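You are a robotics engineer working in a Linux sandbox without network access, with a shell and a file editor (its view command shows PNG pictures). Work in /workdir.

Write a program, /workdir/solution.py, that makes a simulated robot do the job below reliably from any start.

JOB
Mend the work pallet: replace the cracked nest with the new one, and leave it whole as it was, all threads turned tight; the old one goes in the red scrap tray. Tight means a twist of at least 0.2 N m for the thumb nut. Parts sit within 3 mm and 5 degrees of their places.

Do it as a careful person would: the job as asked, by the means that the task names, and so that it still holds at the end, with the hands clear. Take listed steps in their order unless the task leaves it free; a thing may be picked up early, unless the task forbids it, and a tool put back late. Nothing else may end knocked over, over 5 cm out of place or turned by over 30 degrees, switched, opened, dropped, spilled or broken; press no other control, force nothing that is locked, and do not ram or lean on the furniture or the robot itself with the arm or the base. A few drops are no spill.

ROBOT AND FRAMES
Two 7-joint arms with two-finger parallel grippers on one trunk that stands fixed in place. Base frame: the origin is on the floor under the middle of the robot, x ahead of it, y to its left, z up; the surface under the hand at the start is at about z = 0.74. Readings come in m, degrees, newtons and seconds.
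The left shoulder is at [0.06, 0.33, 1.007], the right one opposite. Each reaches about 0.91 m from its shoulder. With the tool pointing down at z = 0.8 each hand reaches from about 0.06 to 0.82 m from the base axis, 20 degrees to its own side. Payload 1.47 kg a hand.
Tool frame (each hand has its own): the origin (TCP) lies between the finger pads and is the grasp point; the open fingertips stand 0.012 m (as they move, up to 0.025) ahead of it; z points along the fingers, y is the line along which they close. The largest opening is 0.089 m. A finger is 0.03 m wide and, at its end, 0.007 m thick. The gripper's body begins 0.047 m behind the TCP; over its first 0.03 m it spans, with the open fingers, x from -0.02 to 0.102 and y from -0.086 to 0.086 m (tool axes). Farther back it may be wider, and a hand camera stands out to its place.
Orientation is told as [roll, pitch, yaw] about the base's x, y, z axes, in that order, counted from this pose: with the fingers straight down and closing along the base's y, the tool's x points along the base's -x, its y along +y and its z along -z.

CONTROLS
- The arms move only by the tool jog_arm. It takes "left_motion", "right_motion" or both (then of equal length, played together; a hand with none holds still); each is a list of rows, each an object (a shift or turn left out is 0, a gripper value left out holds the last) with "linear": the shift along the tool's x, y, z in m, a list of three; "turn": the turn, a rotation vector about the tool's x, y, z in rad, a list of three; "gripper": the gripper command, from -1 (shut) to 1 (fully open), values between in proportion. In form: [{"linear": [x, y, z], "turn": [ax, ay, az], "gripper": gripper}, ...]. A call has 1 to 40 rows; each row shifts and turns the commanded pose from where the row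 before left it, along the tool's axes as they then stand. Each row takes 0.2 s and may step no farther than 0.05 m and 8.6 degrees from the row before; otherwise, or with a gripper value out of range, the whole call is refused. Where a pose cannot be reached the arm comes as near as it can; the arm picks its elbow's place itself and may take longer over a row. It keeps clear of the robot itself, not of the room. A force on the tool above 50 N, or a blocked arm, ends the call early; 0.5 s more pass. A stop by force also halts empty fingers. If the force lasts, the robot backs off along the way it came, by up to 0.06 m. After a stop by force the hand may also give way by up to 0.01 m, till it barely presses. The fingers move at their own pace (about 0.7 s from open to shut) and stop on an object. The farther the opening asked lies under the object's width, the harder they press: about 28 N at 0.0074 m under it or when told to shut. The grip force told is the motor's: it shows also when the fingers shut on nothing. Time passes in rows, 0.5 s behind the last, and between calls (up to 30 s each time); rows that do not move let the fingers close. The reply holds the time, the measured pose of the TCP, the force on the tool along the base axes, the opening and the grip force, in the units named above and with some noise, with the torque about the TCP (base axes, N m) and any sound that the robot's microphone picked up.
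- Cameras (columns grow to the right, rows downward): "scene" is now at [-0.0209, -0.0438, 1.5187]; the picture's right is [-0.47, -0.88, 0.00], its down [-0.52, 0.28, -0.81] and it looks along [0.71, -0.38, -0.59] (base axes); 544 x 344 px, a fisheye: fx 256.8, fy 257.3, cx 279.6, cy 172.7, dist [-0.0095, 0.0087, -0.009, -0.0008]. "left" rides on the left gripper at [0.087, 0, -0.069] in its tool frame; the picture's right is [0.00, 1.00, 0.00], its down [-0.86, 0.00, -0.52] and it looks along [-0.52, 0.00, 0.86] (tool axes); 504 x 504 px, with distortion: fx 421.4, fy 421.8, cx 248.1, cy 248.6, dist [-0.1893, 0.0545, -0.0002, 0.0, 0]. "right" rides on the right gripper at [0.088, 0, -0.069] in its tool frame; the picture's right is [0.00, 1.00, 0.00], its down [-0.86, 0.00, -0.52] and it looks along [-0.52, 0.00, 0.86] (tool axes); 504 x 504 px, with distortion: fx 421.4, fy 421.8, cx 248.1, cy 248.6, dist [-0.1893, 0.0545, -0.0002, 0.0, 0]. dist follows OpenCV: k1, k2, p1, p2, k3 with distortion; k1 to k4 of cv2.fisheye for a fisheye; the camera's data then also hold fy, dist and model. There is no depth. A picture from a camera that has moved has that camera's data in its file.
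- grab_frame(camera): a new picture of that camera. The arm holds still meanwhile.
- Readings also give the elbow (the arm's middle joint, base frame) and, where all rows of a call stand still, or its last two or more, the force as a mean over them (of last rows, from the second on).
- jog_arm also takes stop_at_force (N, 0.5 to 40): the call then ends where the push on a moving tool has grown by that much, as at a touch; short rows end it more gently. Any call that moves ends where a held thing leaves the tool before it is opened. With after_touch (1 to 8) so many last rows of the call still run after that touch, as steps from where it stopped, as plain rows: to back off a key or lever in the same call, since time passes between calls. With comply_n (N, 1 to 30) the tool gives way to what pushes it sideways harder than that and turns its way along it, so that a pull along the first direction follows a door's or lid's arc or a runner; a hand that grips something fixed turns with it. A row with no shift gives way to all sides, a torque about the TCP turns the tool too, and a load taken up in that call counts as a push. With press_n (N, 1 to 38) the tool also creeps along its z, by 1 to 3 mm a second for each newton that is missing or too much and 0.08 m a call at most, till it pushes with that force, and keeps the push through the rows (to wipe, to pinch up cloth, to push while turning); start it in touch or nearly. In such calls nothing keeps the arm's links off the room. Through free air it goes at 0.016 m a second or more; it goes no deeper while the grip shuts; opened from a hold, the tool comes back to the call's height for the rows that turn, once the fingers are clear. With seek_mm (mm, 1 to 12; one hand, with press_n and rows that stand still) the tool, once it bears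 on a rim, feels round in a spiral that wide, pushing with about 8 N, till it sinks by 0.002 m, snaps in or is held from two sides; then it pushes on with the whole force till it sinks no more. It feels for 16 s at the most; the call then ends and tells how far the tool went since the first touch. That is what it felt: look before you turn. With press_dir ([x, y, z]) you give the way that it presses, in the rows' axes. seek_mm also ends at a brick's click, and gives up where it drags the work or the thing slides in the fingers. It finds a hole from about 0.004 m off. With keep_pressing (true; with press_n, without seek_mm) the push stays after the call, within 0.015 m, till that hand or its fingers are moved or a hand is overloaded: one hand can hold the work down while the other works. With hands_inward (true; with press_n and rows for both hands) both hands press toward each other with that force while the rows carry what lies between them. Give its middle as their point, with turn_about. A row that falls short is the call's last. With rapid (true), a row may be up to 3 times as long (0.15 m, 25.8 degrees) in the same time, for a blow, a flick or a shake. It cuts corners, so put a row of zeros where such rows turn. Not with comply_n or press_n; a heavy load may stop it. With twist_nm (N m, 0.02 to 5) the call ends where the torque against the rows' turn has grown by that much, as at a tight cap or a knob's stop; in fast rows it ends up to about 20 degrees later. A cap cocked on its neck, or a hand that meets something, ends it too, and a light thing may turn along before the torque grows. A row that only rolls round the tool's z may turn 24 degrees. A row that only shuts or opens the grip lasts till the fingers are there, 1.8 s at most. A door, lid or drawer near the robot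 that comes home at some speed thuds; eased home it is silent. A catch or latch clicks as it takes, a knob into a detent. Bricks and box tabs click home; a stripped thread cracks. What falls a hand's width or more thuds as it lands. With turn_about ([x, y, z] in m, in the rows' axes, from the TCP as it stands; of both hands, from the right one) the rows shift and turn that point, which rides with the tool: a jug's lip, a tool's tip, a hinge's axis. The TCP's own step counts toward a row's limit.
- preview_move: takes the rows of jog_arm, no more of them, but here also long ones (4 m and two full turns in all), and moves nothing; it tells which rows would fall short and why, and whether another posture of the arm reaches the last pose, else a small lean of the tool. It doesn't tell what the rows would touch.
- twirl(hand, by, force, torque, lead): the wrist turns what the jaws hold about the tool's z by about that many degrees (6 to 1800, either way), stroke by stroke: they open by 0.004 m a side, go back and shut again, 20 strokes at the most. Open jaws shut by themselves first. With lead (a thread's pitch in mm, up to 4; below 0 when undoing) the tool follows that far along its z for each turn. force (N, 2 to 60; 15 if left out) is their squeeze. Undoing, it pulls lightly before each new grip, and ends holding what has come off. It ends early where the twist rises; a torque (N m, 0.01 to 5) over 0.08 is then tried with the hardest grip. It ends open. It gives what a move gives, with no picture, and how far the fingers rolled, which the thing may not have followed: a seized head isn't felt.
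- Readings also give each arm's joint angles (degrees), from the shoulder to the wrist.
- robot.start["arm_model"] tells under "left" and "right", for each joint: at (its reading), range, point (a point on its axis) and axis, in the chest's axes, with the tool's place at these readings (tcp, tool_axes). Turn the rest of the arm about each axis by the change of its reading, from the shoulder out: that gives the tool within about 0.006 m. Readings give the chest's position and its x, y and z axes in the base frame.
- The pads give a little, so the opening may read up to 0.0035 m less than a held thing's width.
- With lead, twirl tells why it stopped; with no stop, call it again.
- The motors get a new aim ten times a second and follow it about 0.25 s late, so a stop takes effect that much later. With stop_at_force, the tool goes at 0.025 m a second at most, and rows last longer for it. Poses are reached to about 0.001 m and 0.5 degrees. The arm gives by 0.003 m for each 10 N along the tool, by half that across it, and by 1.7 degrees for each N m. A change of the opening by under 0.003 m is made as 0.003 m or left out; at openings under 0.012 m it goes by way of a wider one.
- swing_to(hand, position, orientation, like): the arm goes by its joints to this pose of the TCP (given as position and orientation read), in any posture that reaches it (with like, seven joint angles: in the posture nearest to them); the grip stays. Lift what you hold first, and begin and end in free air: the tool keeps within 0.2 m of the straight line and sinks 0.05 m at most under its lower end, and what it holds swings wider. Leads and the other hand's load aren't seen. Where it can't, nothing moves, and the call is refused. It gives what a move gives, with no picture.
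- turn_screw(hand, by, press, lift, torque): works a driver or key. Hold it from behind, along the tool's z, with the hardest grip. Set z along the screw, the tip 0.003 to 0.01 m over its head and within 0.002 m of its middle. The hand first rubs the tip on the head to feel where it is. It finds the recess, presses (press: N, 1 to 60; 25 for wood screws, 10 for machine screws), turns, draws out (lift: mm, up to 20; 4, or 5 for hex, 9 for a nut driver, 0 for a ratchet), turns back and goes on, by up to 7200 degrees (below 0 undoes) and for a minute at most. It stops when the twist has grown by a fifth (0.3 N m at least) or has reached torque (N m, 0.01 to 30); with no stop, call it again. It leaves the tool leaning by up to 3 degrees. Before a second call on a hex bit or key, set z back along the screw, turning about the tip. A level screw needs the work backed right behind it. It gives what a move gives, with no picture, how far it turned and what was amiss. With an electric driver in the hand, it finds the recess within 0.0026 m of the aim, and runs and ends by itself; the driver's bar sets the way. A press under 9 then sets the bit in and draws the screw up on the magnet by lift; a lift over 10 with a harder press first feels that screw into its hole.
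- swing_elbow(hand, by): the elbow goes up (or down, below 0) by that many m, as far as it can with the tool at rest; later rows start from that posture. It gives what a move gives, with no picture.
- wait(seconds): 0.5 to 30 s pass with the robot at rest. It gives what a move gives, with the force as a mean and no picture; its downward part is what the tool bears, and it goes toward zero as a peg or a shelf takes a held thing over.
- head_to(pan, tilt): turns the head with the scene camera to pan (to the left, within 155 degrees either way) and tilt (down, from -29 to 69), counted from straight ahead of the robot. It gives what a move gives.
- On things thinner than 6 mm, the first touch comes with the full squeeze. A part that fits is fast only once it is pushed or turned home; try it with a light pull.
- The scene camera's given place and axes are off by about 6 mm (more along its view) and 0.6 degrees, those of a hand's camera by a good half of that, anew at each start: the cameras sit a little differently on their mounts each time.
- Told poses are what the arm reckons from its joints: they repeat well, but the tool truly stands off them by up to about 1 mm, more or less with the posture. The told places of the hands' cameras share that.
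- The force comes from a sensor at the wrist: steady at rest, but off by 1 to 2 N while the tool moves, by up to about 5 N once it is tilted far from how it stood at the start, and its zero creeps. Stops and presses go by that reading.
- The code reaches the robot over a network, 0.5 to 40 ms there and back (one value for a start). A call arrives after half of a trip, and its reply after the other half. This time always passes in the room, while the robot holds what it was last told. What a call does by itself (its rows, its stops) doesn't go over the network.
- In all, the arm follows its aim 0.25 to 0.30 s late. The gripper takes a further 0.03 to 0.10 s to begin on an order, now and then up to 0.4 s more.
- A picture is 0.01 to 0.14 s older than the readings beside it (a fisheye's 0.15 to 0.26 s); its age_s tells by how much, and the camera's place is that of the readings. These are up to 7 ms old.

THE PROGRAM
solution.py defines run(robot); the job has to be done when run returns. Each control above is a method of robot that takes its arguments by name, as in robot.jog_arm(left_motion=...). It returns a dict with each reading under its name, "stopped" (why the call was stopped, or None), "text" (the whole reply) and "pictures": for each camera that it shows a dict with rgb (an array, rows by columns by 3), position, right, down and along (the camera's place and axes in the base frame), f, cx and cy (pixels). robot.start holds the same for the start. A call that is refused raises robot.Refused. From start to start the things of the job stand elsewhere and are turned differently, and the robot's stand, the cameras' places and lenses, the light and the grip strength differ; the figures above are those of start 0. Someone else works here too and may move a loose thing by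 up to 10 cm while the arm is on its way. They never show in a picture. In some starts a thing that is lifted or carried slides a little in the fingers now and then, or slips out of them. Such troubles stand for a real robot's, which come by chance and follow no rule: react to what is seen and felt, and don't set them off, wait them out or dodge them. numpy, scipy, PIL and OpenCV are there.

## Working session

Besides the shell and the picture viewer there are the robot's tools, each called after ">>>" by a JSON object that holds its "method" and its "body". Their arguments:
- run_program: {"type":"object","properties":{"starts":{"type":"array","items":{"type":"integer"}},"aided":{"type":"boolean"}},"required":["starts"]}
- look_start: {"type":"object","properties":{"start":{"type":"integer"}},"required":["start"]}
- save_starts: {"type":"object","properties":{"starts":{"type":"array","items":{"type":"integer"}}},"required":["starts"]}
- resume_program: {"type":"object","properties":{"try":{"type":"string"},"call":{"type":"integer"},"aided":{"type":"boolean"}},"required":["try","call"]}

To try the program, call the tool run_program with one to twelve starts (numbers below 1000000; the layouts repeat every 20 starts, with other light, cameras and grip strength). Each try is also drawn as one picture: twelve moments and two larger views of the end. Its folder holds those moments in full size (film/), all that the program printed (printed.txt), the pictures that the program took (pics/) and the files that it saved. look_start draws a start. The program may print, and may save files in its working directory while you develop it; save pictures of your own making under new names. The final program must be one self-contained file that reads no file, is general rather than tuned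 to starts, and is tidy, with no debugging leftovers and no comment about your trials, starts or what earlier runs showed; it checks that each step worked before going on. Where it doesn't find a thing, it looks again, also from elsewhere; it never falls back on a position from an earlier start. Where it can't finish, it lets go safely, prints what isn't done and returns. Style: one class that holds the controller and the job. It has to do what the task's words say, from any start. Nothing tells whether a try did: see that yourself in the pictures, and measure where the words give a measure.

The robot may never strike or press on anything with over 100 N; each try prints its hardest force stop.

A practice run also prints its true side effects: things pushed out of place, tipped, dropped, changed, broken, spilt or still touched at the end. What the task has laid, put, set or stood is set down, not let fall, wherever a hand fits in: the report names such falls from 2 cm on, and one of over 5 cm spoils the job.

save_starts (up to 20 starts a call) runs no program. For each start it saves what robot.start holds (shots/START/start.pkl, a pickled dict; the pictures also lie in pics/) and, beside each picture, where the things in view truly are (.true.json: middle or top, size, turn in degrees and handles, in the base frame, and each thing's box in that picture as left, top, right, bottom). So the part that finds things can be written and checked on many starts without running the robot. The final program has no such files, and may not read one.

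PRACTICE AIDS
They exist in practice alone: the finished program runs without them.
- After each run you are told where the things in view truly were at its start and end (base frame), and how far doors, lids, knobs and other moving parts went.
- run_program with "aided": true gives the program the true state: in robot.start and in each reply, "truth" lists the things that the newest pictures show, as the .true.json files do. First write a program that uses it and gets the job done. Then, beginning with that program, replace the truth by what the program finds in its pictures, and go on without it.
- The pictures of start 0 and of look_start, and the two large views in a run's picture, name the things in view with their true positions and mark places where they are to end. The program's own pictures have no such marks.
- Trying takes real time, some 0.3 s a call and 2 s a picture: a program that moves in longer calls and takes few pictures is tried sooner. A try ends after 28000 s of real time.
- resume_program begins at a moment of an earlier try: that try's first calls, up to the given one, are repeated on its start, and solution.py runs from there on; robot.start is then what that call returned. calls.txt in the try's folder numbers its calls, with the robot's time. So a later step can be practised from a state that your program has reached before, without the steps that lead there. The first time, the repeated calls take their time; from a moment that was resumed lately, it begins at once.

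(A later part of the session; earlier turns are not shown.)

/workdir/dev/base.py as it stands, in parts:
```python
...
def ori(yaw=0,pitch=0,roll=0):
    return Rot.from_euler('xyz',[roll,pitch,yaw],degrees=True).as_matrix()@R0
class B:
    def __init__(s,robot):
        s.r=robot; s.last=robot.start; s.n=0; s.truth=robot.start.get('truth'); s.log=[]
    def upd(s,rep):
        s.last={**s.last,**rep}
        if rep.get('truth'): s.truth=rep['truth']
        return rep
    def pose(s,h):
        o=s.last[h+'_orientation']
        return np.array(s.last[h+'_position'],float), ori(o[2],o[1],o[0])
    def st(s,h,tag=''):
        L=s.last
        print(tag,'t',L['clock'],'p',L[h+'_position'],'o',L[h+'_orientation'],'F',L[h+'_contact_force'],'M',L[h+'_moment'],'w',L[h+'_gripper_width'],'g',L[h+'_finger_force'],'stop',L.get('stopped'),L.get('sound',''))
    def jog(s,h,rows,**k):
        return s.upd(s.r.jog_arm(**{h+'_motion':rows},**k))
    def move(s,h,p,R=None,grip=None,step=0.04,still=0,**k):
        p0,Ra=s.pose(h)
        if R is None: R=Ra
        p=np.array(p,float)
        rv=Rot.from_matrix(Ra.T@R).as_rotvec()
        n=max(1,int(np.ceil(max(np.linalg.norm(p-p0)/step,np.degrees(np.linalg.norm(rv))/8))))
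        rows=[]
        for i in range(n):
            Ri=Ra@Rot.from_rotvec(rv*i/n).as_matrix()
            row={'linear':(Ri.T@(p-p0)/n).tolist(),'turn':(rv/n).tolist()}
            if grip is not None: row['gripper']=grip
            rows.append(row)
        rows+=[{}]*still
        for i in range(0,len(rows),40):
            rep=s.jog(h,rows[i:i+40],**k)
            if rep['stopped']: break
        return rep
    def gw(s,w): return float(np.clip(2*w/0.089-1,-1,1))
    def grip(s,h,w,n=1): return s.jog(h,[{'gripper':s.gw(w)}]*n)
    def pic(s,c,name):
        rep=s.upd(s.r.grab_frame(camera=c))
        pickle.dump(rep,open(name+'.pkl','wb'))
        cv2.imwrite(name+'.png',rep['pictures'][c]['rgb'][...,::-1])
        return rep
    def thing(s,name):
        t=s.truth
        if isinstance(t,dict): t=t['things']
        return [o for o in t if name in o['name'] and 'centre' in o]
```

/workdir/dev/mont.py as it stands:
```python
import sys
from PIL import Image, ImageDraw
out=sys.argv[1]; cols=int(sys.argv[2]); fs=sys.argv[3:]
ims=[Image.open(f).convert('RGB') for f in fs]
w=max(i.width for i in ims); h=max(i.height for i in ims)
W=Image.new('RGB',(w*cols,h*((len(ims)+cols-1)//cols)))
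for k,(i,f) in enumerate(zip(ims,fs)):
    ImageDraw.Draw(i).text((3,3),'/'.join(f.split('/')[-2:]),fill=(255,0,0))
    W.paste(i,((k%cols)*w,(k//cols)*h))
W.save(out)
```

>>> {"method": "run_program", "body": {"starts": [13], "aided": true}}

```text
start 13: the program ran to its end; ended at 170 s after 45 calls; force stops 0; side effects: none; picture: runs/003_start13/film.png
truly, at the start (base frame, m): number four pallet middle [0.414, 0.028, 0.763], turned -102.0 degrees; new nest middle [0.434, 0.225, 0.755], turned 109.0 degrees; clamp frame middle [0.414, 0.028, 0.77], turned -102.0 degrees; thumb nut middle [0.425, 0.08, 0.787], turned -102.0 degrees; thumb nut middle [0.402, -0.025, 0.787], turned -102.0 degrees; cracked nest middle [0.414, 0.028, 0.775], turned -102.0 degrees; red scrap tray top [0.51, -0.18, 0.744], turned -90.0 degrees; red scrap tray middle [0.51, -0.18, 0.755], turned -90.0 degrees; pallet leaflet middle [0.721, 0.114, 0.873], turned -101.0 degrees
truly, at the end (base frame, m): number four pallet middle [0.411, 0.028, 0.763], turned -100.0 degrees; new nest middle [0.434, 0.225, 0.755], turned 109.0 degrees; clamp frame middle [0.411, 0.028, 0.77], turned -100.0 degrees; thumb nut middle [0.42, 0.081, 0.791], turned -103.0 degrees; thumb nut middle [0.401, -0.025, 0.787], turned -100.0 degrees; cracked nest middle [0.411, 0.028, 0.775], turned -100.0 degrees; red scrap tray top [0.51, -0.18, 0.744], turned -90.0 degrees; red scrap tray middle [0.51, -0.18, 0.755], turned -90.0 degrees; pallet leaflet middle [0.721, 0.114, 0.873], turned -101.0 degrees
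ht_position', 'right_orientation', 'right_contact_force', 'right_mean force', 'right_moment', 'right_gripper_width', 'right_finger_force', 'right_joint angles', 'right_elbow', 'chest position', 'chest axes', 'head pan, tilt', 'fingers rolled', 'strokes', 'truth', 'pictures']
[{'name': 'thumb nut', 'centre': [0.421, 0.08, 0.79], 'size': [0.028, 0.028, 0.024], 'yaw': -103.0, 'tilt': 0, 'foot_top_z': [0.778, 0.802]}, {'name': 'thumb nut', 'centre': [0.401, -0.026, 0.787], 'size': [0.028, 0.028, 0.024], 'yaw': -101.0, 'tilt': 0, 'foot_top_z': [0.775, 0.799]}] [{'name': 'number four pallet', 'centre': [0.411, 0.027, 0.763], 'size': [0.138, 0.1, 0.047], 'yaw': -101.0, 'tilt': 0, 'foot_top_z': [0.74, 0.787]}]
clock: 169.6
left_position: [0.4203, 0.0821, 0.8208]
left_orientation: [0.4, -0.2, -101.5]
left_contact_force: [-0.5, 0.1, -0.1]
left_mean force: [-0.18, -0.01, -0.46]
left_moment: [-0.01, -0.07, 0.0]
left_gripper_width: 0.0422
left_finger_force: 0.1
left_joint angles: [74.5, 9.4, -39.8, 135.0, 10.0, 37.6, 105.7]
left_elbow: [0.116, 0.2538, 1.289]
right_position: [0.2998, -0.3502, 1.0496]
right_orientation: [-0.1, 0.0, 0.1]
right_contact_force: [-0.3, 0.3, -0.2]
right_mean force: [-0.23, 0.22, -0.19]
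right_moment: [-0.04, -0.04, -0.01]
right_gripper_width: 0.0889
right_finger_force: 0.0
right_joint angles: [56.3, -64.3, -33.1, 139.1, -30.0, 99.6, -145.0]
right_elbow: [-0.052, -0.5499, 1.1741]
chest position: [0.0001, -0.0002, 1.0069]
chest axes: [[1.0, 0.0, 0.0], [0.0, 1.0, 0.0], [0.0, 0.0, 1.0]]
head pan, tilt: [-5.8, 48.5]
fingers rolled: -360.0
strokes: 3
['stopped', 'text', 'clock', 'left_position', 'left_orientation', 'left_contact_force', 'left_mean force', 'left_moment', 'left_gripper_width', 'left_finger_force', 'left_joint angles', 'left_elbow', 'right_position', 'right_orientation', 'right_contact_force', 'right_mean force', 'right_moment', 'right_gripper_width', 'right_finger_force', 'right_joint angles', 'right_elbow', 'chest position', 'chest axes', 'head pan, tilt', 'fingers rolled', 'strokes', 'truth', 'pictures']
[{'name': 'thumb nut', 'centre': [0.42, 0.081, 0.791], 'size': [0.028, 0.028, 0.024], 'yaw': -103.0, 'tilt': 0, 'foot_top_z': [0.779, 0.803]}, {'name': 'thumb nut', 'centre': [0.401, -0.025, 0.787], 'size': [0.028, 0.028, 0.024], 'yaw': -100.0, 'tilt': 0, 'foot_top_z': [0.775, 0.799]}] [{'name': 'number four pallet', 'centre': [0.411, 0.028, 0.763], 'size': [0.138, 0.1, 0.047], 'yaw': -100.0, 'tilt': 0, 'foot_top_z': [0.74, 0.787]}]
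```

```bash
cd /workdir && grep -v -E "^right_|^chest|^head|^\['stop|elbow" runs/003_start13/printed.txt | cut -c1-330; cd runs/003_start13; python3 ../../dev/mont.py ../../pics/m.png 4 f52.png f28.png n1.png t3.png
```

```text
 t 4.5 p [0.3301, 0.3302, 0.9003] o [-0.2, -0.2, 78.0] F [-0.1, 0.5, -0.3] M [-0.07, -0.01, -0.01] w 0.0889 g 0.1 stop None 
clock: 4.5
left_position: [0.3301, 0.3302, 0.9003]
left_orientation: [-0.2, -0.2, 78.0]
left_contact_force: [-0.1, 0.5, -0.3]
left_moment: [-0.07, -0.01, -0.01]
left_gripper_width: 0.0889
left_finger_force: 0.1
left_joint angles: [49.5, -52.6, -46.4, 158.2, -38.4, 68.7, -69.2]
left joints allow a turn about the tool's z of: [130.0, -340.0]
above t 6.6 p [0.3298, 0.3294, 0.7722] o [0.3, 0.1, 78.0] F [0.3, 0.2, 0.2] M [-0.03, 0.05, -0.01] w 0.0889 g 0.0 stop None 
touch t 11.6 p [0.3306, 0.3295, 0.7524] o [0.0, 0.0, 78.0] F [0.4, 0.3, 0.7] M [-0.01, -0.01, 0.01] w 0.0889 g 0.2 stop stopped in row 22 (left hand): the force on the tool changed by as much as was asked; the commanded pose now lies on the row's line, as far along as the tool got 
  wait t 12.6 p [0.3293, 0.3292, 0.7524] o [0.1, 0.0, 78.0] F [0.0, 0.2, 0.2] M [-0.01, 0.01, 0.0] w 0.0889 g 0.1 stop None 
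above t 14.8 p [0.3297, 0.3304, 0.7722] o [-0.1, 0.1, 78.0] F [0.2, 0.0, -0.2] M [0.01, 0.03, -0.01] w 0.0699 g 0.1 stop None 
touch t 18.4 p [0.3301, 0.3298, 0.7588] o [0.0, 0.1, 78.0] F [0.5, 0.4, 0.7] M [0.01, 0.05, -0.02] w 0.0699 g 0.1 stop stopped in row 15 (left hand): the force on the tool changed by as much as was asked; the commanded pose now lies on the row's line, as far along as the tool got 
  wait t 19.4 p [0.33, 0.3298, 0.7588] o [0.0, 0.1, 78.0] F [0.3, 0.3, 0.8] M [0.03, 0.04, -0.03] w 0.0699 g 0.4 stop None 
above t 21.6 p [0.33, 0.3305, 0.7718] o [-0.1, -0.3, 78.0] F [0.2, 0.0, 0.0] M [0.0, 0.03, -0.01] w 0.0521 g 0.0 stop None 
touch t 24.5 p [0.3304, 0.3302, 0.7628] o [-0.1, -0.3, 78.0] F [0.0, 0.0, 0.3] M [-0.02, 0.0, 0.0] w 0.0521 g 0.0 stop stopped in row 12 (left hand): the force on the tool changed by as much as was asked; the commanded pose now lies on the row's line, as far along as the tool got 
  wait t 25.5 p [0.3304, 0.3302, 0.7628] o [-0.1, -0.3, 78.0] F [0.2, -0.1, 0.4] M [0.0, 0.02, 0.0] w 0.0521 g 0.1 stop None 
above t 27.7 p [0.3298, 0.3302, 0.7722] o [-0.1, 0.2, 78.0] F [0.3, 0.2, -0.3] M [-0.04, 0.05, -0.01] w 0.0361 g 0.0 stop None 
touch t 30.2 p [0.33, 0.3304, 0.7649] o [-0.1, 0.2, 78.0] F [0.4, -0.2, 0.5] M [0.04, 0.05, 0.0] w 0.0361 g 0.1 stop stopped in row 10 (left hand): the force on the tool changed by as much as was asked; the commanded pose now lies on the row's line, as far along as the tool got 
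  wait t 31.2 p [0.33, 0.3304, 0.7649] o [-0.1, 0.2, 78.0] F [0.3, 0.1, 0.1] M [0.02, 0.03, 0.0] w 0.0361 g 0.1 stop None 
above t 33.4 p [0.33, 0.3297, 0.7716] o [-0.2, 0.2, 78.0] F [0.4, -0.1, -0.3] M [0.02, 0.06, -0.01] w 0.0281 g 0.0 stop None 
touch t 35.8 p [0.3302, 0.33, 0.7652] o [-0.2, 0.1, 78.0] F [0.0, -0.2, 0.5] M [0.04, -0.01, 0.0] w 0.0281 g 0.2 stop stopped in row 9 (left hand): the force on the tool changed by as much as was asked; the commanded pose now lies on the row's line, as far along as the tool got 
  wait t 36.8 p [0.3302, 0.3299, 0.7652] o [-0.2, 0.1, 78.0] F [0.1, 0.3, 0.1] M [0.02, -0.01, 0.0] w 0.0281 g 0.2 stop None 
above t 39.0 p [0.3301, 0.3306, 0.7724] o [-0.2, 0.1, 78.0] F [0.2, -0.1, -0.3] M [0.03, 0.04, 0.0] w 0.0 g 22.0 stop None 
touch t 41.6 p [0.3302, 0.3308, 0.7643] o [-0.2, 0.1, 78.0] F [-0.1, -0.1, 0.5] M [0.03, 0.01, 0.0] w 0.0 g 22.2 stop stopped in row 10 (left hand): the force on the tool changed by as much as was asked; the commanded pose now lies on the row's line, as far along as the tool got 
  wait t 42.6 p [0.3302, 0.3308, 0.7643] o [-0.2, 0.1, 78.0] F [0.1, 0.3, 0.1] M [-0.02, 0.03, 0.0] w 0.0 g 22.3 stop None 
clock: 43.3
left_position: [0.3304, 0.33, 0.7721]
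left_orientation: [0.3, 0.2, 78.0]
left_contact_force: [-0.1, 0.1, -0.1]
left_moment: [-0.01, 0.0, 0.0]
left_gripper_width: 0.0
left_finger_force: 23.0
left_joint angles: [60.4, -27.5, -72.8, 165.5, -50.7, 34.7, -67.0]
left joints allow a turn about the tool's z of: [120.0, -270.0]
 t 47.8 p [0.4247, 0.0805, 0.8168] o [0.2, 0.0, 78.0] F [0.2, 0.2, -0.2] M [-0.03, 0.03, 0.0] w 0.0399 g 0.1 stop None 
clock: 72.0
left_position: [0.4239, 0.0807, 0.8176]
left_orientation: [0.0, -0.1, -102.4]
left_contact_force: [0.3, 0.0, -0.8]
left_mean force: [0.25, 0.02, -0.5]
left_moment: [0.01, 0.05, 0.0]
left_gripper_width: 0.0422
left_finger_force: 0.0
left_joint angles: [104.2, 25.9, -70.7, 132.0, 35.9, 44.9, 85.9]
fingers rolled: -360.0
strokes: 3
[{'name': 'thumb nut', 'centre': [0.424, 0.081, 0.788], 'size': [0.028, 0.028, 0.024], 'yaw': -103.0, 'tilt': 0, 'foot_top_z': [0.776, 0.8]}, {'name': 'thumb nut', 'centre': [0.402, -0.025, 0.787], 'size': [0.028, 0.028, 0.024], 'yaw': -102.0, 'tilt': 0, 'foot_top_z': [0.775, 0.799]}] [{'name': 'number four pallet', 'centre': [0
clock: 105.1
left_position: [0.4226, 0.0807, 0.8183]
left_orientation: [-0.1, -0.3, -102.1]
left_contact_force: [0.4, 0.2, -0.3]
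left_mean force: [0.39, 0.02, -0.37]
left_moment: [-0.02, 0.06, 0.0]
left_gripper_width: 0.0422
left_finger_force: 0.0
left_joint angles: [88.6, 14.1, -54.1, 133.8, 18.7, 39.3, 98.5]
fingers rolled: -360.0
strokes: 4
[{'name': 'thumb nut', 'centre': [0.422, 0.08, 0.789], 'size': [0.028, 0.028, 0.024], 'yaw': -103.0, 'tilt': 0, 'foot_top_z': [0.777, 0.801]}, {'name': 'thumb nut', 'centre': [0.402, -0.026, 0.787], 'size': [0.028, 0.028, 0.024], 'yaw': -101.0, 'tilt': 0, 'foot_top_z': [0.775, 0.799]}] [{'name': 'number four pallet', 'centre': [
clock: 137.5
left_position: [0.4216, 0.0811, 0.8196]
left_orientation: [0.2, -0.2, -101.7]
left_contact_force: [0.0, -0.4, -0.6]
left_mean force: [0.14, -0.26, -0.64]
left_moment: [0.06, 0.0, -0.01]
left_gripper_width: 0.0422
left_finger_force: 0.0
left_joint angles: [71.7, 9.8, -37.1, 134.5, 9.8, 37.8, 105.6]
fingers rolled: -360.0
strokes: 3
[{'name': 'thumb nut', 'centre': [0.421, 0.08, 0.79], 'size': [0.028, 0.028, 0.024], 'yaw': -103.0, 'tilt': 0, 'foot_top_z': [0.778, 0.802]}, {'name': 'thumb nut', 'centre': [0.401, -0.026, 0.787], 'size': [0.028, 0.028, 0.024], 'yaw': -101.0, 'tilt': 0, 'foot_top_z': [0.775, 0.799]}] [{'name': 'number four pallet', 'centre': [0
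clock: 169.6
left_position: [0.4203, 0.0821, 0.8208]
left_orientation: [0.4, -0.2, -101.5]
left_contact_force: [-0.5, 0.1, -0.1]
left_mean force: [-0.18, -0.01, -0.46]
left_moment: [-0.01, -0.07, 0.0]
left_gripper_width: 0.0422
left_finger_force: 0.1
left_joint angles: [74.5, 9.4, -39.8, 135.0, 10.0, 37.6, 105.7]
fingers rolled: -360.0
strokes: 3
[{'name': 'thumb nut', 'centre': [0.42, 0.081, 0.791], 'size': [0.028, 0.028, 0.024], 'yaw': -103.0, 'tilt': 0, 'foot_top_z': [0.779, 0.803]}, {'name': 'thumb nut', 'centre': [0.401, -0.025, 0.787], 'size': [0.028, 0.028, 0.024], 'yaw': -100.0, 'tilt': 0, 'foot_top_z': [0.775, 0.799]}] [{'name': 'number four pallet', 'centre': [
```

View /workdir/pics/m.png

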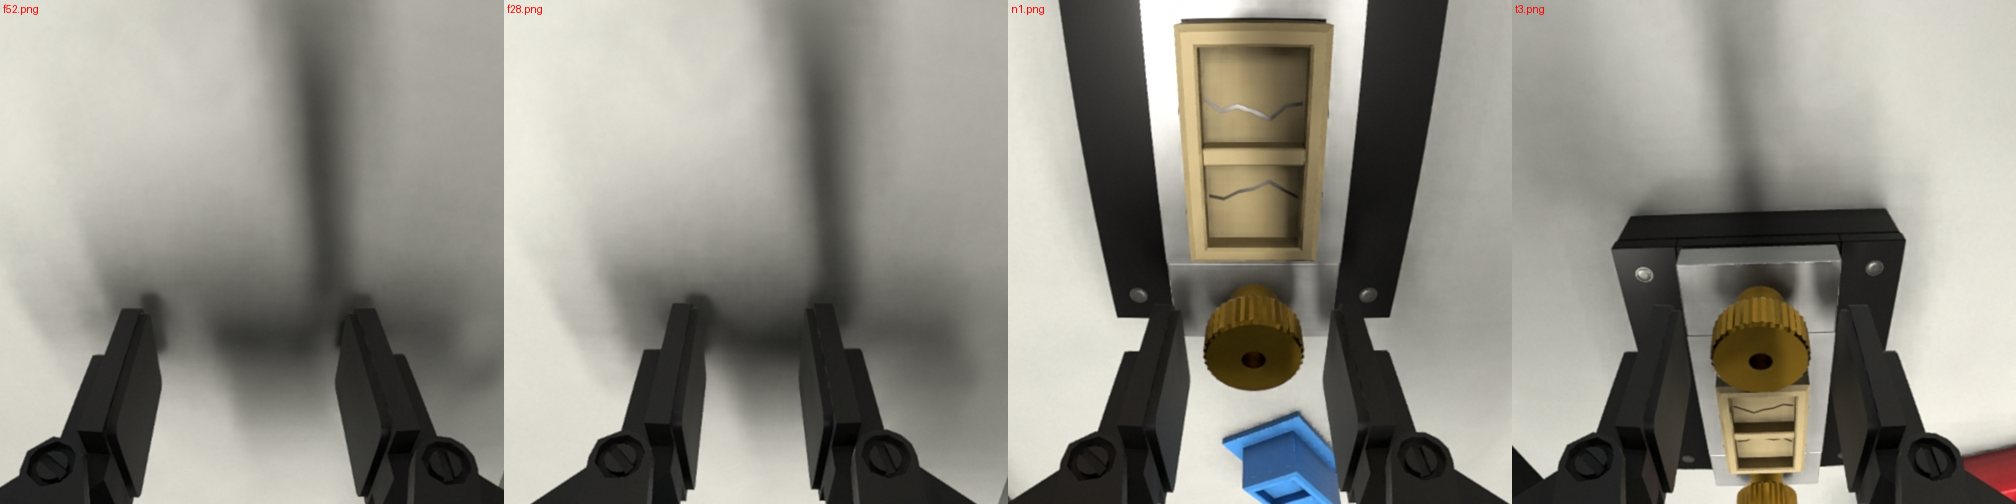

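```bash
cd /workdir && python3 - <<'E'
s=open('dev/base.py').read()
s=s.replace("s.log=[]","s.log=[]; s.cmd={h:s.pose(h) for h in('left','right')}")
s=s.replace("""        return s.upd(s.r.jog_arm(**{h+'_motion':rows},**k))
""","""        rep=s.upd(s.r.jog_arm(**{h+'_motion':rows},**k))
        p,R=s.cmd[h]
        for r in rows:
            p=p+R@np.array(r.get('linear',[0,0,0.])); R=R@Rot.from_rotvec(r.get('turn',[0,0,0.])).as_matrix()
        if rep['stopped'] or 'press_n' in k or 'comply_n' in k or np.linalg.norm(p-s.pose(h)[0])>0.004: p,R=s.pose(h)
        s.cmd[h]=(p,R)
        return rep
""")
s=s.replace("p0,Ra=s.pose(h)","p0,Ra=s.cmd[h]")
s=s.replace("'stop',L.get('stopped'),L.get('sound',''))","'stop',L.get('stopped'),s.extra)")
s=s.replace("s.last={**s.last,**rep}","s.last={**s.last,**rep}; s.extra={k:v for k,v in rep.items() if k not in s.r.start and 'allow' not in k and k not in('taken','truth') and not (k.endswith('mean force') and not k.startswith(getattr(s,'h','left')))}")
open('dev/base.py','w').write(s)
E
cat > dev/e3.py <<'E'
def run(robot):
    b=B(robot); h='left'
    pal=b.thing('number four')[0]; c=np.array(pal['centre']); yaw=pal['yaw']+180
    nuts=b.thing('thumb nut')
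    rep=b.move('right',[0.3,-0.35,1.05])
    R=ori(yaw)
    def tr(): print('    ',[(o['name'][:6],o['centre'],o['yaw'],o['tilt']) for o in b.thing('thumb')+b.thing('number')])
    n=nuts[0]['centre']
    b.move(h,[n[0],n[1],0.88],R,still=1,grip=b.gw(0.038))
    b.move(h,[n[0],n[1],0.8175],R,still=2); b.pic(h,'n1'); b.st(h)
    b.grip(h,0.0); b.st(h,'grip')
    for tq in (0.15,0.15,0.15):
        b.jog(h,[{'turn':[0,0,np.radians(1)]}]*10,twist_nm=tq); b.st(h,'tight'); b.upd(robot.wait(seconds=0.5)); b.st(h,' wait'); b.pic(h,'x'); tr()
    b.grip(h,0.038); b.st(h,'open'); b.pic(h,'x'); tr()
    n=b.thing('thumb nut')[0]['centre']
    z=0.8175
    for k in range(28):
        p=np.array([n[0],n[1],z])
        if k==0: b.move(h,p,ori(yaw-180))
        else: b.jog(h,[{'turn':[0,0,np.radians(22.5)]}]*8)
        b.st(h,'back')
        b.grip(h,0.0 if k==0 else 0.024); b.st(h,'grip')
        rows=([{'turn':[0,0,-np.radians(22.5)]}]*2+[{'linear':[0,0,-0.00025]}]+[{'turn':[0,0,-np.radians(22.5)]}]*2)*2
        b.jog(h,rows); b.st(h,f'turn{k}'); z+=0.0005
        if k>=6 and k%2==1:
            b.jog(h,[{'linear':[0,0,-0.0005]}]*2+[{}]*2); b.st(h,'pull')
            f=b.last[h+'_contact_force'][2]
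            b.pic(h,f'p{k}'); tr()
            if f>-1.6: break
            b.jog(h,[{'linear':[0,0,0.0005]}]*2)
        b.grip(h,0.038)
    b.jog(h,[{'linear':[0,0,-0.001]}]*20,stop_at_force=4); b.st(h,'lift'); b.pic(h,'lift'); tr()
E
cat dev/base.py dev/e3.py > solution.py
```

```text
(no output)
```

>>> {"method": "run_program", "body": {"starts": [13], "aided": true}}

```text
start 13: the program ran to its end; ended at 121 s after 84 calls; force stops 0; side effects: p4 nut0 is still touched; picture: runs/004_start13/film.png
truly, at the start (base frame, m): number four pallet middle [0.414, 0.028, 0.763], turned -102.0 degrees; new nest middle [0.434, 0.225, 0.755], turned 109.0 degrees; clamp frame middle [0.414, 0.028, 0.77], turned -102.0 degrees; thumb nut middle [0.425, 0.08, 0.787], turned -102.0 degrees; thumb nut middle [0.402, -0.025, 0.787], turned -102.0 degrees; cracked nest middle [0.414, 0.028, 0.775], turned -102.0 degrees; red scrap tray top [0.51, -0.18, 0.744], turned -90.0 degrees; red scrap tray middle [0.51, -0.18, 0.755], turned -90.0 degrees; pallet leaflet middle [0.721, 0.114, 0.873], turned -101.0 degrees
truly, at the end (base frame, m): number four pallet middle [0.414, 0.027, 0.763], turned -102.0 degrees; new nest middle [0.434, 0.225, 0.755], turned 109.0 degrees; clamp frame middle [0.414, 0.027, 0.77], turned -102.0 degrees; thumb nut middle [0.425, 0.079, 0.814], turned -107.0 degrees; thumb nut middle [0.402, -0.026, 0.787], turned -102.0 degrees; cracked nest middle [0.414, 0.027, 0.775], turned -102.0 degrees; red scrap tray top [0.51, -0.18, 0.744], turned -90.0 degrees; red scrap tray middle [0.51, -0.18, 0.755], turned -90.0 degrees; pallet leaflet middle [0.721, 0.114, 0.873], turned -101.0 degrees
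{}
grip t 91.2 p [0.4251, 0.0799, 0.822] o [-0.1, 0.0, -80.0] F [0.4, -0.2, -0.3] M [0.04, 0.07, -0.01] w 0.0281 g 13.6 stop None {'left_mean force': [0.24, -0.23, -0.13]}
turn10 t 93.7 p [0.425, 0.0801, 0.8225] o [0.1, 0.2, 100.2] F [0.9, -0.3, -0.1] M [0.01, 0.04, -0.01] w 0.0281 g 13.1 stop None {}
back t 96.7 p [0.4248, 0.0798, 0.8221] o [-0.2, -0.2, -80.0] F [0.4, -0.3, -0.4] M [0.05, 0.07, -0.01] w 0.0376 g 0.0 stop None {}
grip t 97.7 p [0.4249, 0.0799, 0.822] o [-0.1, -0.2, -79.9] F [0.6, -0.1, -0.3] M [0.03, 0.09, -0.01] w 0.0281 g 13.2 stop None {'left_mean force': [0.36, 0.12, -0.38]}
turn11 t 100.2 p [0.4248, 0.0801, 0.8225] o [0.0, -0.1, 100.3] F [0.3, -0.3, -0.3] M [0.02, -0.01, -0.03] w 0.0281 g 13.3 stop None {}
pull t 101.5 p [0.4248, 0.0801, 0.8225] o [0.0, -0.1, 100.3] F [0.4, -0.6, -3.5] M [0.02, 0.0, 0.02] w 0.0281 g 14.1 stop None {'left_mean force': [0.63, -0.65, -3.3]}
     [('thumb ', [0.425, 0.08, 0.793], -107.0, 0), ('thumb ', [0.402, -0.026, 0.787], -102.0, 0), ('number', [0.414, 0.027, 0.763], -102.0, 0)]
back t 105.5 p [0.4245, 0.0803, 0.8227] o [-0.2, -0.3, -79.9] F [0.2, 0.0, -0.6] M [0.01, 0.03, -0.01] w 0.0376 g 0.0 stop None {}
grip t 106.4 p [0.4247, 0.0801, 0.8229] o [0.0, 0.0, -79.9] F [0.4, -0.1, -0.4] M [-0.01, 0.06, 0.0] w 0.0281 g 13.4 stop None {'left_mean force': [0.42, -0.39, -0.34]}
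turn12 t 108.9 p [0.4246, 0.0799, 0.823] o [0.1, -0.2, 100.4] F [0.0, -0.3, -0.5] M [0.01, 0.04, -0.01] w 0.0281 g 13.6 stop None {}
back t 112.0 p [0.4246, 0.0796, 0.8233] o [0.0, 0.0, -80.0] F [0.3, -0.3, -0.4] M [0.05, 0.05, 0.0] w 0.0384 g 0.0 stop None {}
grip t 112.9 p [0.4248, 0.0797, 0.8232] o [0.0, 0.0, -80.0] F [0.1, -0.1, -0.5] M [0.02, 0.03, -0.01] w 0.0281 g 13.6 stop None {'left_mean force': [0.3, -0.16, -0.48]}
turn13 t 115.5 p [0.4249, 0.0801, 0.8233] o [0.0, -0.1, 100.0] F [0.3, 0.2, -0.5] M [0.02, 0.05, 0.0] w 0.0281 g 13.8 stop None {}
pull t 116.8 p [0.425, 0.0801, 0.824] o [0.0, -0.1, 100.0] F [0.4, 0.1, -1.2] M [-0.01, 0.06, -0.01] w 0.0281 g 13.7 stop None {'left_mean force': [0.27, -0.13, -1.14]}
     [('thumb ', [0.425, 0.079, 0.794], -107.0, 0), ('thumb ', [0.402, -0.026, 0.787], -102.0, 0), ('number', [0.414, 0.027, 0.763], -102.0, 0)]
lift t 121.4 p [0.4248, 0.08, 0.8442] o [0.0, -0.1, 100.1] F [0.1, -0.1, -1.3] M [0.02, 0.02, -0.01] w 0.0281 g 13.9 stop None {}
     [('thumb ', [0.425, 0.079, 0.814], -107.0, 0), ('thumb ', [0.402, -0.026, 0.787], -102.0, 0), ('number', [0.414, 0.027, 0.763], -102.0, 0)]
```

```bash
cd /workdir; cut -c1-260 runs/004_start13/printed.txt | head -60
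```

```text
 t 6.0 p [0.4247, 0.0794, 0.8189] o [0.0, -0.1, 77.7] F [0.3, -0.1, -0.1] M [0.01, 0.05, -0.01] w 0.038 g 0.1 stop None {}
grip t 7.1 p [0.4249, 0.0797, 0.8179] o [0.0, -0.1, 78.2] F [0.9, 0.3, 0.1] M [-0.07, 0.02, 0.0] w 0.0281 g 28.0 stop None {'left_mean force': [0.55, -0.08, 0.0]}
tight t 9.5 p [0.4249, 0.0797, 0.8179] o [0.0, -0.1, 73.3] F [0.3, 0.2, 0.0] M [0.04, 0.04, -0.02] w 0.0281 g 27.9 stop stopped in row 6 (left hand): the torque grew by the amount asked; the commanded pose is now the measured one {'stopped in row 6 (left hand)
 wait t 10.5 p [0.4249, 0.0797, 0.8179] o [0.0, -0.1, 73.3] F [-0.2, 0.1, -0.1] M [0.02, -0.02, -0.02] w 0.0281 g 27.9 stop None {'left_mean force': [0.19, 0.26, 0.02]}
     [('thumb ', [0.425, 0.08, 0.787], -107.0, 0), ('thumb ', [0.402, -0.025, 0.787], -102.0, 0), ('number', [0.414, 0.028, 0.763], -102.0, 0)]
tight t 11.5 p [0.4248, 0.0797, 0.8179] o [0.0, -0.1, 72.6] F [0.1, 0.4, 0.1] M [-0.02, 0.0, -0.1] w 0.0281 g 27.7 stop stopped in row 3 (left hand): the torque grew by the amount asked; the commanded pose is now the measured one {'stopped in row 3 (left hand)
 wait t 12.5 p [0.4248, 0.0797, 0.8179] o [0.0, -0.1, 72.7] F [0.1, 0.4, 0.1] M [-0.04, 0.02, -0.05] w 0.0281 g 28.2 stop None {'left_mean force': [0.13, 0.31, 0.01]}
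     [('thumb ', [0.425, 0.08, 0.787], -108.0, 0), ('thumb ', [0.402, -0.025, 0.787], -102.0, 0), ('number', [0.414, 0.028, 0.763], -102.0, 0)]
tight t 13.5 p [0.4248, 0.0797, 0.8179] o [0.0, -0.1, 72.0] F [0.0, 0.1, 0.0] M [0.03, 0.0, -0.11] w 0.0281 g 28.2 stop stopped in row 3 (left hand): the torque grew by the amount asked; the commanded pose is now the measured one {'stopped in row 3 (left hand)
 wait t 14.5 p [0.4248, 0.0797, 0.8179] o [0.0, -0.1, 72.1] F [0.1, 0.0, -0.1] M [0.03, 0.02, -0.07] w 0.0281 g 28.2 stop None {'left_mean force': [0.14, 0.18, -0.13]}
     [('thumb ', [0.425, 0.08, 0.787], -108.0, 0), ('thumb ', [0.402, -0.025, 0.787], -102.0, 0), ('number', [0.414, 0.028, 0.763], -102.0, 0)]
open t 15.4 p [0.4248, 0.0797, 0.8179] o [0.0, -0.1, 72.1] F [-0.1, 0.1, 0.0] M [-0.01, -0.02, -0.01] w 0.038 g 0.1 stop None {'left_mean force': [0.18, 0.07, -0.11]}
     [('thumb ', [0.425, 0.08, 0.787], -108.0, 0), ('thumb ', [0.402, -0.025, 0.787], -102.0, 0), ('number', [0.414, 0.028, 0.763], -102.0, 0)]
back t 20.0 p [0.4248, 0.0797, 0.8183] o [0.1, -0.3, -80.0] F [0.6, 0.0, -0.3] M [0.01, 0.09, -0.01] w 0.038 g 0.0 stop None {'left hand out of reach, approached as far as the arm can': 'row 20 (row 20: joint 7 at its end (1 is at the shoulder); short by 0.0 m
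grip t 20.9 p [0.425, 0.0798, 0.8183] o [0.1, -0.2, -80.0] F [0.8, 0.2, -0.2] M [0.0, 0.02, -0.03] w 0.0281 g 27.7 stop None {'left_mean force': [0.33, 0.12, -0.06]}
turn0 t 23.4 p [0.4243, 0.0801, 0.819] o [0.1, -0.1, 100.1] F [-2.4, 1.9, 2.9] M [0.04, -0.03, -0.03] w 0.0281 g 28.5 stop None {}
back t 26.9 p [0.4251, 0.0798, 0.8186] o [-0.1, -0.2, -79.9] F [0.1, 0.1, -0.2] M [-0.01, 0.01, -0.01] w 0.038 g 0.0 stop None {}
grip t 27.8 p [0.4248, 0.0796, 0.8188] o [-0.2, -0.2, -80.0] F [0.2, 0.2, -0.2] M [-0.03, 0.07, -0.02] w 0.0281 g 10.9 stop None {'left_mean force': [-0.16, 0.05, -0.09]}
turn1 t 30.3 p [0.4248, 0.0795, 0.8191] o [-0.1, 0.1, 100.2] F [0.0, 0.4, 2.4] M [-0.01, 0.06, -0.03] w 0.0281 g 10.5 stop None {}
back t 33.4 p [0.4249, 0.0796, 0.8189] o [0.0, 0.0, -80.1] F [0.4, -0.4, -0.4] M [0.08, 0.07, -0.01] w 0.0376 g 0.0 stop None {}
grip t 34.3 p [0.4248, 0.0799, 0.8188] o [-0.1, 0.0, -80.1] F [0.1, 0.0, -0.4] M [0.02, 0.04, 0.0] w 0.0281 g 13.1 stop None {'left_mean force': [0.02, 0.03, -0.37]}
turn2 t 36.8 p [0.4248, 0.0797, 0.8193] o [0.1, 0.1, 100.1] F [0.6, -0.4, 0.1] M [0.01, 0.02, -0.03] w 0.0281 g 13.4 stop None {}
back t 39.9 p [0.4254, 0.0799, 0.8189] o [-0.2, 0.1, -79.9] F [0.1, -0.1, -0.3] M [0.01, 0.02, 0.0] w 0.0384 g 0.0 stop None {}
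grip t 40.9 p [0.4243, 0.0798, 0.8192] o [-0.2, 0.0, -80.0] F [0.0, 0.4, -0.3] M [-0.05, 0.0, 0.0] w 0.0281 g 13.2 stop None {'left_mean force': [0.16, -0.16, -0.38]}
turn3 t 43.4 p [0.4243, 0.0796, 0.8197] o [-0.1, 0.1, 100.0] F [0.7, -0.1, 0.0] M [-0.05, 0.04, 0.02] w 0.0281 g 13.4 stop None {}
back t 46.6 p [0.4245, 0.0797, 0.8191] o [-0.2, -0.2, -80.0] F [0.1, 0.2, -0.6] M [-0.01, 0.02, -0.01] w 0.0384 g 0.1 stop None {}
grip t 47.5 p [0.4245, 0.0798, 0.819] o [-0.2, -0.2, -80.0] F [0.1, 0.2, -0.5] M [-0.02, 0.03, 0.0] w 0.0281 g 13.7 stop None {'left_mean force': [0.16, 0.16, -0.34]}
turn4 t 50.0 p [0.4245, 0.0795, 0.8195] o [0.0, 0.0, 100.1] F [0.5, -0.2, 0.0] M [0.0, -0.01, -0.03] w 0.0281 g 13.5 stop None {}
back t 53.0 p [0.4249, 0.0793, 0.8197] o [-0.2, -0.2, -80.2] F [-0.1, -0.3, -0.5] M [0.05, 0.0, -0.01] w 0.0376 g 0.1 stop None {}
grip t 54.0 p [0.4249, 0.0805, 0.8202] o [-0.1, -0.2, -80.2] F [0.3, 0.1, -0.9] M [0.0, 0.04, -0.01] w 0.0281 g 13.5 stop None {'left_mean force': [0.19, 0.09, -0.39]}
turn5 t 56.5 p [0.4251, 0.0794, 0.8206] o [0.0, 0.2, 100.1] F [0.9, -0.8, 0.1] M [0.01, 0.0, -0.03] w 0.0281 g 13.3 stop None {}
back t 59.5 p [0.4244, 0.0793, 0.8201] o [-0.1, -0.2, -80.3] F [0.3, 0.0, -0.3] M [0.01, 0.04, -0.01] w 0.0376 g 0.0 stop None {}
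grip t 60.5 p [0.4246, 0.0794, 0.8201] o [0.0, -0.2, -79.9] F [0.3, 0.1, -0.4] M [0.0, 0.05, 0.01] w 0.0281 g 13.6 stop None {'left_mean force': [0.36, 0.04, -0.36]}
turn6 t 63.0 p [0.4245, 0.0801, 0.8206] o [0.1, -0.1, 100.1] F [0.3, -0.8, -0.2] M [0.04, 0.01, 0.02] w 0.0281 g 13.9 stop None {}
back t 66.0 p [0.4255, 0.0799, 0.8206] o [-0.1, -0.1, -80.2] F [0.4, 0.1, -0.5] M [-0.01, 0.07, -0.01] w 0.0376 g 0.0 stop None {}
grip t 66.9 p [0.4251, 0.0798, 0.8207] o [-0.1, -0.2, -80.1] F [0.5, 0.1, -0.5] M [-0.02, 0.09, -0.01] w 0.0281 g 13.9 stop None {'left_mean force': [0.27, 0.01, -0.46]}
turn7 t 69.5 p [0.4248, 0.0801, 0.8212] o [0.0, 0.0, 100.0] F [0.6, -0.3, -0.4] M [-0.02, 0.02, -0.04] w 0.0281 g 14.1 stop None {}
pull t 70.8 p [0.4248, 0.0801, 0.8212] o [0.0, 0.0, 100.1] F [0.7, -0.7, -3.3] M [0.0, 0.04, 0.01] w 0.0281 g 13.4 stop None {'left_mean force': [0.78, -0.75, -2.9]}
     [('thumb ', [0.425, 0.08, 0.791], -107.0, 0), ('thumb ', [0.402, -0.026, 0.787], -102.0, 0), ('number', [0.414, 0.027, 0.763], -102.0, 0)]
back t 74.9 p [0.4244, 0.0799, 0.8211] o [-0.1, -0.1, -80.0] F [-0.1, 0.1, -0.5] M [-0.01, 0.01, 0.0] w 0.0376 g 0.1 stop None {}
grip t 75.8 p [0.4245, 0.0799, 0.8213] o [0.0, -0.1, -80.0] F [0.4, 0.0, -0.3] M [0.0, 0.04, 0.0] w 0.0281 g 13.8 stop None {'left_mean force': [0.38, 0.0, -0.39]}
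turn8 t 78.4 p [0.4247, 0.08, 0.8218] o [0.1, 0.0, 100.1] F [0.6, -0.7, -0.3] M [0.02, 0.02, 0.01] w 0.0281 g 13.4 stop None {}
back t 81.4 p [0.4253, 0.08, 0.8213] o [-0.2, -0.1, -80.3] F [0.4, -0.1, -0.7] M [0.02, 0.07, 0.0] w 0.0376 g 0.1 stop None {}
grip t 82.3 p [0.425, 0.0799, 0.8212] o [-0.2, -0.2, -79.9] F [-0.2, -0.3, -0.7] M [0.04, 0.02, -0.02] w 0.0281 g 13.1 stop None {'left_mean force': [-0.15, -0.09, -0.7]}
turn9 t 84.9 p [0.4249, 0.0799, 0.8218] o [-0.1, 0.0, 100.3] F [0.7, -0.2, -0.4] M [0.0, 0.02, -0.04] w 0.0281 g 13.7 stop None {}
pull t 86.3 p [0.4249, 0.0799, 0.8218] o [-0.1, 0.0, 100.3] F [0.8, -0.9, -3.5] M [0.05, 0.04, 0.0] w 0.0281 g 12.9 stop None {'left_mean force': [0.82, -0.82, -3.14]}
     [('thumb ', [0.425, 0.08, 0.792], -107.0, 0), ('thumb ', [0.402, -0.026, 0.787], -102.0, 0), ('number', [0.414, 0.027, 0.763], -102.0, 0)]
back t 90.2 p [0.4251, 0.08, 0.8216] o [-0.1, 0.0, -80.0] F [0.2, -0.1, -0.4] M [0.02, 0.02, -0.01] w 0.0376 g 0.0 stop None {}
grip t 91.2 p [0.4251, 0.0799, 0.822] o [-0.1, 0.0, -80.0] F [0.4, -0.2, -0.3] M [0.04, 0.07, -0.01] w 0.0281 g 13.6 stop None {'left_mean force': [0.24, -0.23, -0.13]}
turn10 t 93.7 p [0.425, 0.0801, 0.8225] o [0.1, 0.2, 100.2] F [0.9, -0.3, -0.1] M [0.01, 0.04, -0.01] w 0.0281 g 13.1 stop None {}
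back t 96.7 p [0.4248, 0.0798, 0.8221] o [-0.2, -0.2, -80.0] F [0.4, -0.3, -0.4] M [0.05, 0.07, -0.01] w 0.0376 g 0.0 stop None {}
grip t 97.7 p [0.4249, 0.0799, 0.822] o [-0.1, -0.2, -79.9] F [0.6, -0.1, -0.3] M [0.03, 0.09, -0.01] w 0.0281 g 13.2 stop None {'left_mean force': [0.36, 0.12, -0.38]}
turn11 t 100.2 p [0.4248, 0.0801, 0.8225] o [0.0, -0.1, 100.3] F [0.3, -0.3, -0.3] M [0.02, -0.01, -0.03] w 0.0281 g 13.3 stop None {}
pull t 101.5 p [0.4248, 0.0801, 0.8225] o [0.0, -0.1, 100.3] F [0.4, -0.6, -3.5] M [0.02, 0.0, 0.02] w 0.0281 g 14.1 stop None {'left_mean force': [0.63, -0.65, -3.3]}
     [('thumb ', [0.425, 0.08, 0.793], -107.0, 0), ('thumb ', [0.402, -0.026, 0.787], -102.0, 0), ('number', [0.414, 0.027, 0.763], -102.0, 0)]
back t 105.5 p [0.4245, 0.0803, 0.8227] o [-0.2, -0.3, -79.9] F [0.2, 0.0, -0.6] M [0.01, 0.03, -0.01] w 0.0376 g 0.0 stop None {}
grip t 106.4 p [0.4247, 0.0801, 0.8229] o [0.0, 0.0, -79.9] F [0.4, -0.1, -0.4] M [-0.01, 0.06, 0.0] w 0.0281 g 13.4 stop None {'left_mean force': [0.42, -0.39, -0.34]}
turn12 t 108.9 p [0.4246, 0.0799, 0.823] o [0.1, -0.2, 100.4] F [0.0, -0.3, -0.5] M [0.01, 0.04, -0.01] w 0.0281 g 13.6 stop None {}
back t 112.0 p [0.4246, 0.0796, 0.8233] o [0.0, 0.0, -80.0] F [0.3, -0.3, -0.4] M [0.05, 0.05, 0.0] w 0.0384 g 0.0 stop None {}
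grip t 112.9 p [0.4248, 0.0797, 0.8232] o [0.0, 0.0, -80.0] F [0.1, -0.1, -0.5] M [0.02, 0.03, -0.01] w 0.0281 g 13.6 stop None {'left_mean force': [0.3, -0.16, -0.48]}
```

```bash
cd /workdir && head -7 runs/004_start13/calls.txt; python3 - <<'E'
s=open('dev/base.py').read()
s=s.replace("'stop',L.get('stopped'),s.extra)","'STOP '+L['stopped'][:90] if L.get('stopped') else '',str({k[:25]:v for k,v in s.extra.items() if not k.startswith('stopped')})[:300])")
open('dev/base.py','w').write(s)
E
cat > dev/e4.py <<'E'
def run(robot):
    b=B(robot); h='left'
    def tr(): return [(o['centre'],o['yaw']) for o in b.thing('thumb')[:1]+b.thing('number')]
    for k in range(22):
        b.jog(h,[{'turn':[0,0,np.radians(1)]}]); L=b.last
        print(L['left_orientation'][2],L['left_moment'][2],L['left_contact_force'],tr())
    b.pic(h,'x'); print(tr())
    b.jog(h,[{'linear':[0,0,0.001]}]*4); 
    for k in range(10):
        b.jog(h,[{'turn':[0,0,np.radians(1)]}]); L=b.last
        print(L['left_orientation'][2],L['left_moment'][2],L['left_contact_force'],L['left_position'],b.extra)
    b.pic(h,'x'); print(tr())
E
cat dev/base.py dev/e4.py > solution.py
```

```text
1 1.9 s jog_arm
2 4.7 s jog_arm
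3 6.0 s jog_arm
4 6.0 s grab_frame
5 7.1 s jog_arm
6 9.5 s jog_arm
7 10.5 s wait
```

>>> {"method": "resume_program", "body": {"try": "004_start13", "call": 5, "aided": true}}

```text
start 13: the program ran to its end; ended at 32 s after 35 calls; force stops 0; side effects: p4 nut0 is still touched; picture: runs/005_start13/film.png
truly, at the start (base frame, m): number four pallet middle [0.414, 0.028, 0.763], turned -102.0 degrees; new nest middle [0.434, 0.225, 0.755], turned 109.0 degrees; clamp frame middle [0.414, 0.028, 0.77], turned -102.0 degrees; thumb nut middle [0.425, 0.08, 0.787], turned -102.0 degrees; thumb nut middle [0.402, -0.025, 0.787], turned -102.0 degrees; cracked nest middle [0.414, 0.028, 0.775], turned -102.0 degrees; red scrap tray top [0.51, -0.18, 0.744], turned -90.0 degrees; red scrap tray middle [0.51, -0.18, 0.755], turned -90.0 degrees; pallet leaflet middle [0.721, 0.114, 0.873], turned -101.0 degrees
truly, at the end (base frame, m): number four pallet middle [0.414, 0.027, 0.763], turned -104.0 degrees; new nest middle [0.434, 0.225, 0.755], turned 109.0 degrees; clamp frame middle [0.414, 0.027, 0.77], turned -104.0 degrees; thumb nut middle [0.427, 0.08, 0.787], turned -117.0 degrees; thumb nut middle [0.401, -0.025, 0.787], turned -104.0 degrees; cracked nest middle [0.414, 0.027, 0.775], turned -104.0 degrees; red scrap tray top [0.51, -0.18, 0.744], turned -90.0 degrees; red scrap tray middle [0.51, -0.18, 0.755], turned -90.0 degrees; pallet leaflet middle [0.721, 0.114, 0.873], turned -101.0 degrees
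], -105.0), ([0.414, 0.028, 0.763], -102.0)]
74.3 0.14 [-0.1, 0.4, -0.1] [([0.425, 0.08, 0.787], -106.0), ([0.414, 0.028, 0.763], -102.0)]
73.4 0.11 [0.2, 0.4, 0.0] [([0.425, 0.08, 0.787], -107.0), ([0.414, 0.028, 0.763], -102.0)]
72.1 0.13 [0.4, -0.2, -0.1] [([0.425, 0.08, 0.787], -108.0), ([0.414, 0.028, 0.763], -102.0)]
71.3 0.15 [-0.2, -0.2, 0.1] [([0.425, 0.08, 0.787], -109.0), ([0.414, 0.028, 0.763], -102.0)]
70.5 0.2 [-0.2, -0.2, -0.2] [([0.425, 0.08, 0.787], -110.0), ([0.414, 0.028, 0.763], -102.0)]
69.3 0.17 [0.3, -0.2, -0.3] [([0.425, 0.08, 0.787], -111.0), ([0.414, 0.028, 0.763], -102.0)]
68.5 0.16 [0.1, -0.1, -0.3] [([0.425, 0.08, 0.787], -112.0), ([0.414, 0.028, 0.763], -102.0)]
67.2 0.17 [0.5, 0.1, -0.1] [([0.425, 0.081, 0.787], -113.0), ([0.414, 0.028, 0.763], -103.0)]
66.5 0.21 [0.7, -0.3, -0.2] [([0.425, 0.081, 0.787], -113.0), ([0.413, 0.028, 0.763], -103.0)]
65.3 0.16 [0.9, -0.2, -0.2] [([0.426, 0.081, 0.787], -114.0), ([0.413, 0.028, 0.763], -103.0)]
64.5 0.17 [0.4, 0.1, 0.3] [([0.426, 0.081, 0.787], -114.0), ([0.413, 0.028, 0.763], -103.0)]
63.2 0.19 [0.1, 0.0, -0.3] [([0.426, 0.08, 0.787], -115.0), ([0.413, 0.028, 0.763], -103.0)]
62.5 0.14 [0.4, 0.1, -0.3] [([0.426, 0.08, 0.787], -115.0), ([0.413, 0.028, 0.763], -103.0)]
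61.2 0.17 [0.3, 0.1, -0.1] [([0.426, 0.08, 0.787], -115.0), ([0.413, 0.028, 0.763], -103.0)]
60.4 0.16 [0.1, 0.0, -0.2] [([0.426, 0.08, 0.787], -115.0), ([0.413, 0.028, 0.763], -103.0)]
59.1 0.15 [0.2, 0.1, -0.1] [([0.426, 0.08, 0.787], -115.0), ([0.413, 0.028, 0.763], -103.0)]
58.3 0.13 [0.1, 0.1, -0.1] [([0.426, 0.08, 0.787], -115.0), ([0.413, 0.028, 0.763], -103.0)]
57.3 0.15 [0.0, 0.1, -0.1] [([0.426, 0.08, 0.787], -115.0), ([0.413, 0.028, 0.763], -103.0)]
56.4 0.13 [0.0, 0.0, -0.1] [([0.426, 0.08, 0.787], -116.0), ([0.413, 0.028, 0.763], -103.0)]
[([0.426, 0.08, 0.787], -116.0), ([0.413, 0.028, 0.763], -103.0)]
55.2 0.07 [-3.4, 3.1, 10.6] [0.4254, 0.08, 0.8179] {}
54.3 0.08 [-2.5, 2.6, 7.7] [0.4254, 0.0799, 0.8179] {}
53.2 0.06 [-2.4, 2.7, 8.0] [0.4253, 0.0797, 0.8178] {}
52.2 0.05 [-2.3, 2.4, 8.2] [0.4252, 0.0795, 0.8177] {}
51.0 0.08 [-2.9, 3.1, 8.3] [0.4251, 0.0792, 0.8173] {}
50.3 0.16 [-2.4, 2.6, 7.7] [0.425, 0.0791, 0.8172] {}
49.5 0.13 [-3.1, 2.1, 7.6] [0.425, 0.0791, 0.8172] {}
48.4 0.23 [-1.9, 2.0, 7.2] [0.4252, 0.0789, 0.8171] {}
47.7 0.23 [-1.9, 2.0, 7.4] [0.4254, 0.0788, 0.8171] {}
46.4 0.24 [-1.9, 1.6, 7.3] [0.4256, 0.0788, 0.817] {}
[([0.427, 0.08, 0.787], -117.0), ([0.414, 0.027, 0.763], -104.0)]
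```

```bash
cd /workdir && head -4 runs/005_start13/printed.txt
cat > dev/e4.py <<'E'
def run(robot):
    b=B(robot); h='left'
    def tr(): return [(o['centre'],o['yaw']) for o in b.thing('thumb')[:1]+b.thing('number')]
    for tq in (0.2,0.25,0.3,0.4,0.6):
        rep=b.upd(robot.twirl(hand=h,by=40,force=28,torque=tq,lead=1.0)); b.st(h,f'twirl {tq}'); print('   ',rep['stopped'],rep['text'].split('head pan')[1], tr())
E
cat dev/base.py dev/e4.py > solution.py
```

```text
77.4 0.07 [0.0, 0.2, 0.0] [([0.425, 0.08, 0.787], -103.0), ([0.414, 0.028, 0.763], -102.0)]
76.3 0.07 [-0.1, 0.1, 0.2] [([0.425, 0.08, 0.787], -104.0), ([0.414, 0.028, 0.763], -102.0)]
75.3 0.1 [-0.1, 0.2, 0.1] [([0.425, 0.08, 0.787], -105.0), ([0.414, 0.028, 0.763], -102.0)]
74.3 0.14 [-0.1, 0.4, -0.1] [([0.425, 0.08, 0.787], -106.0), ([0.414, 0.028, 0.763], -102.0)]
```

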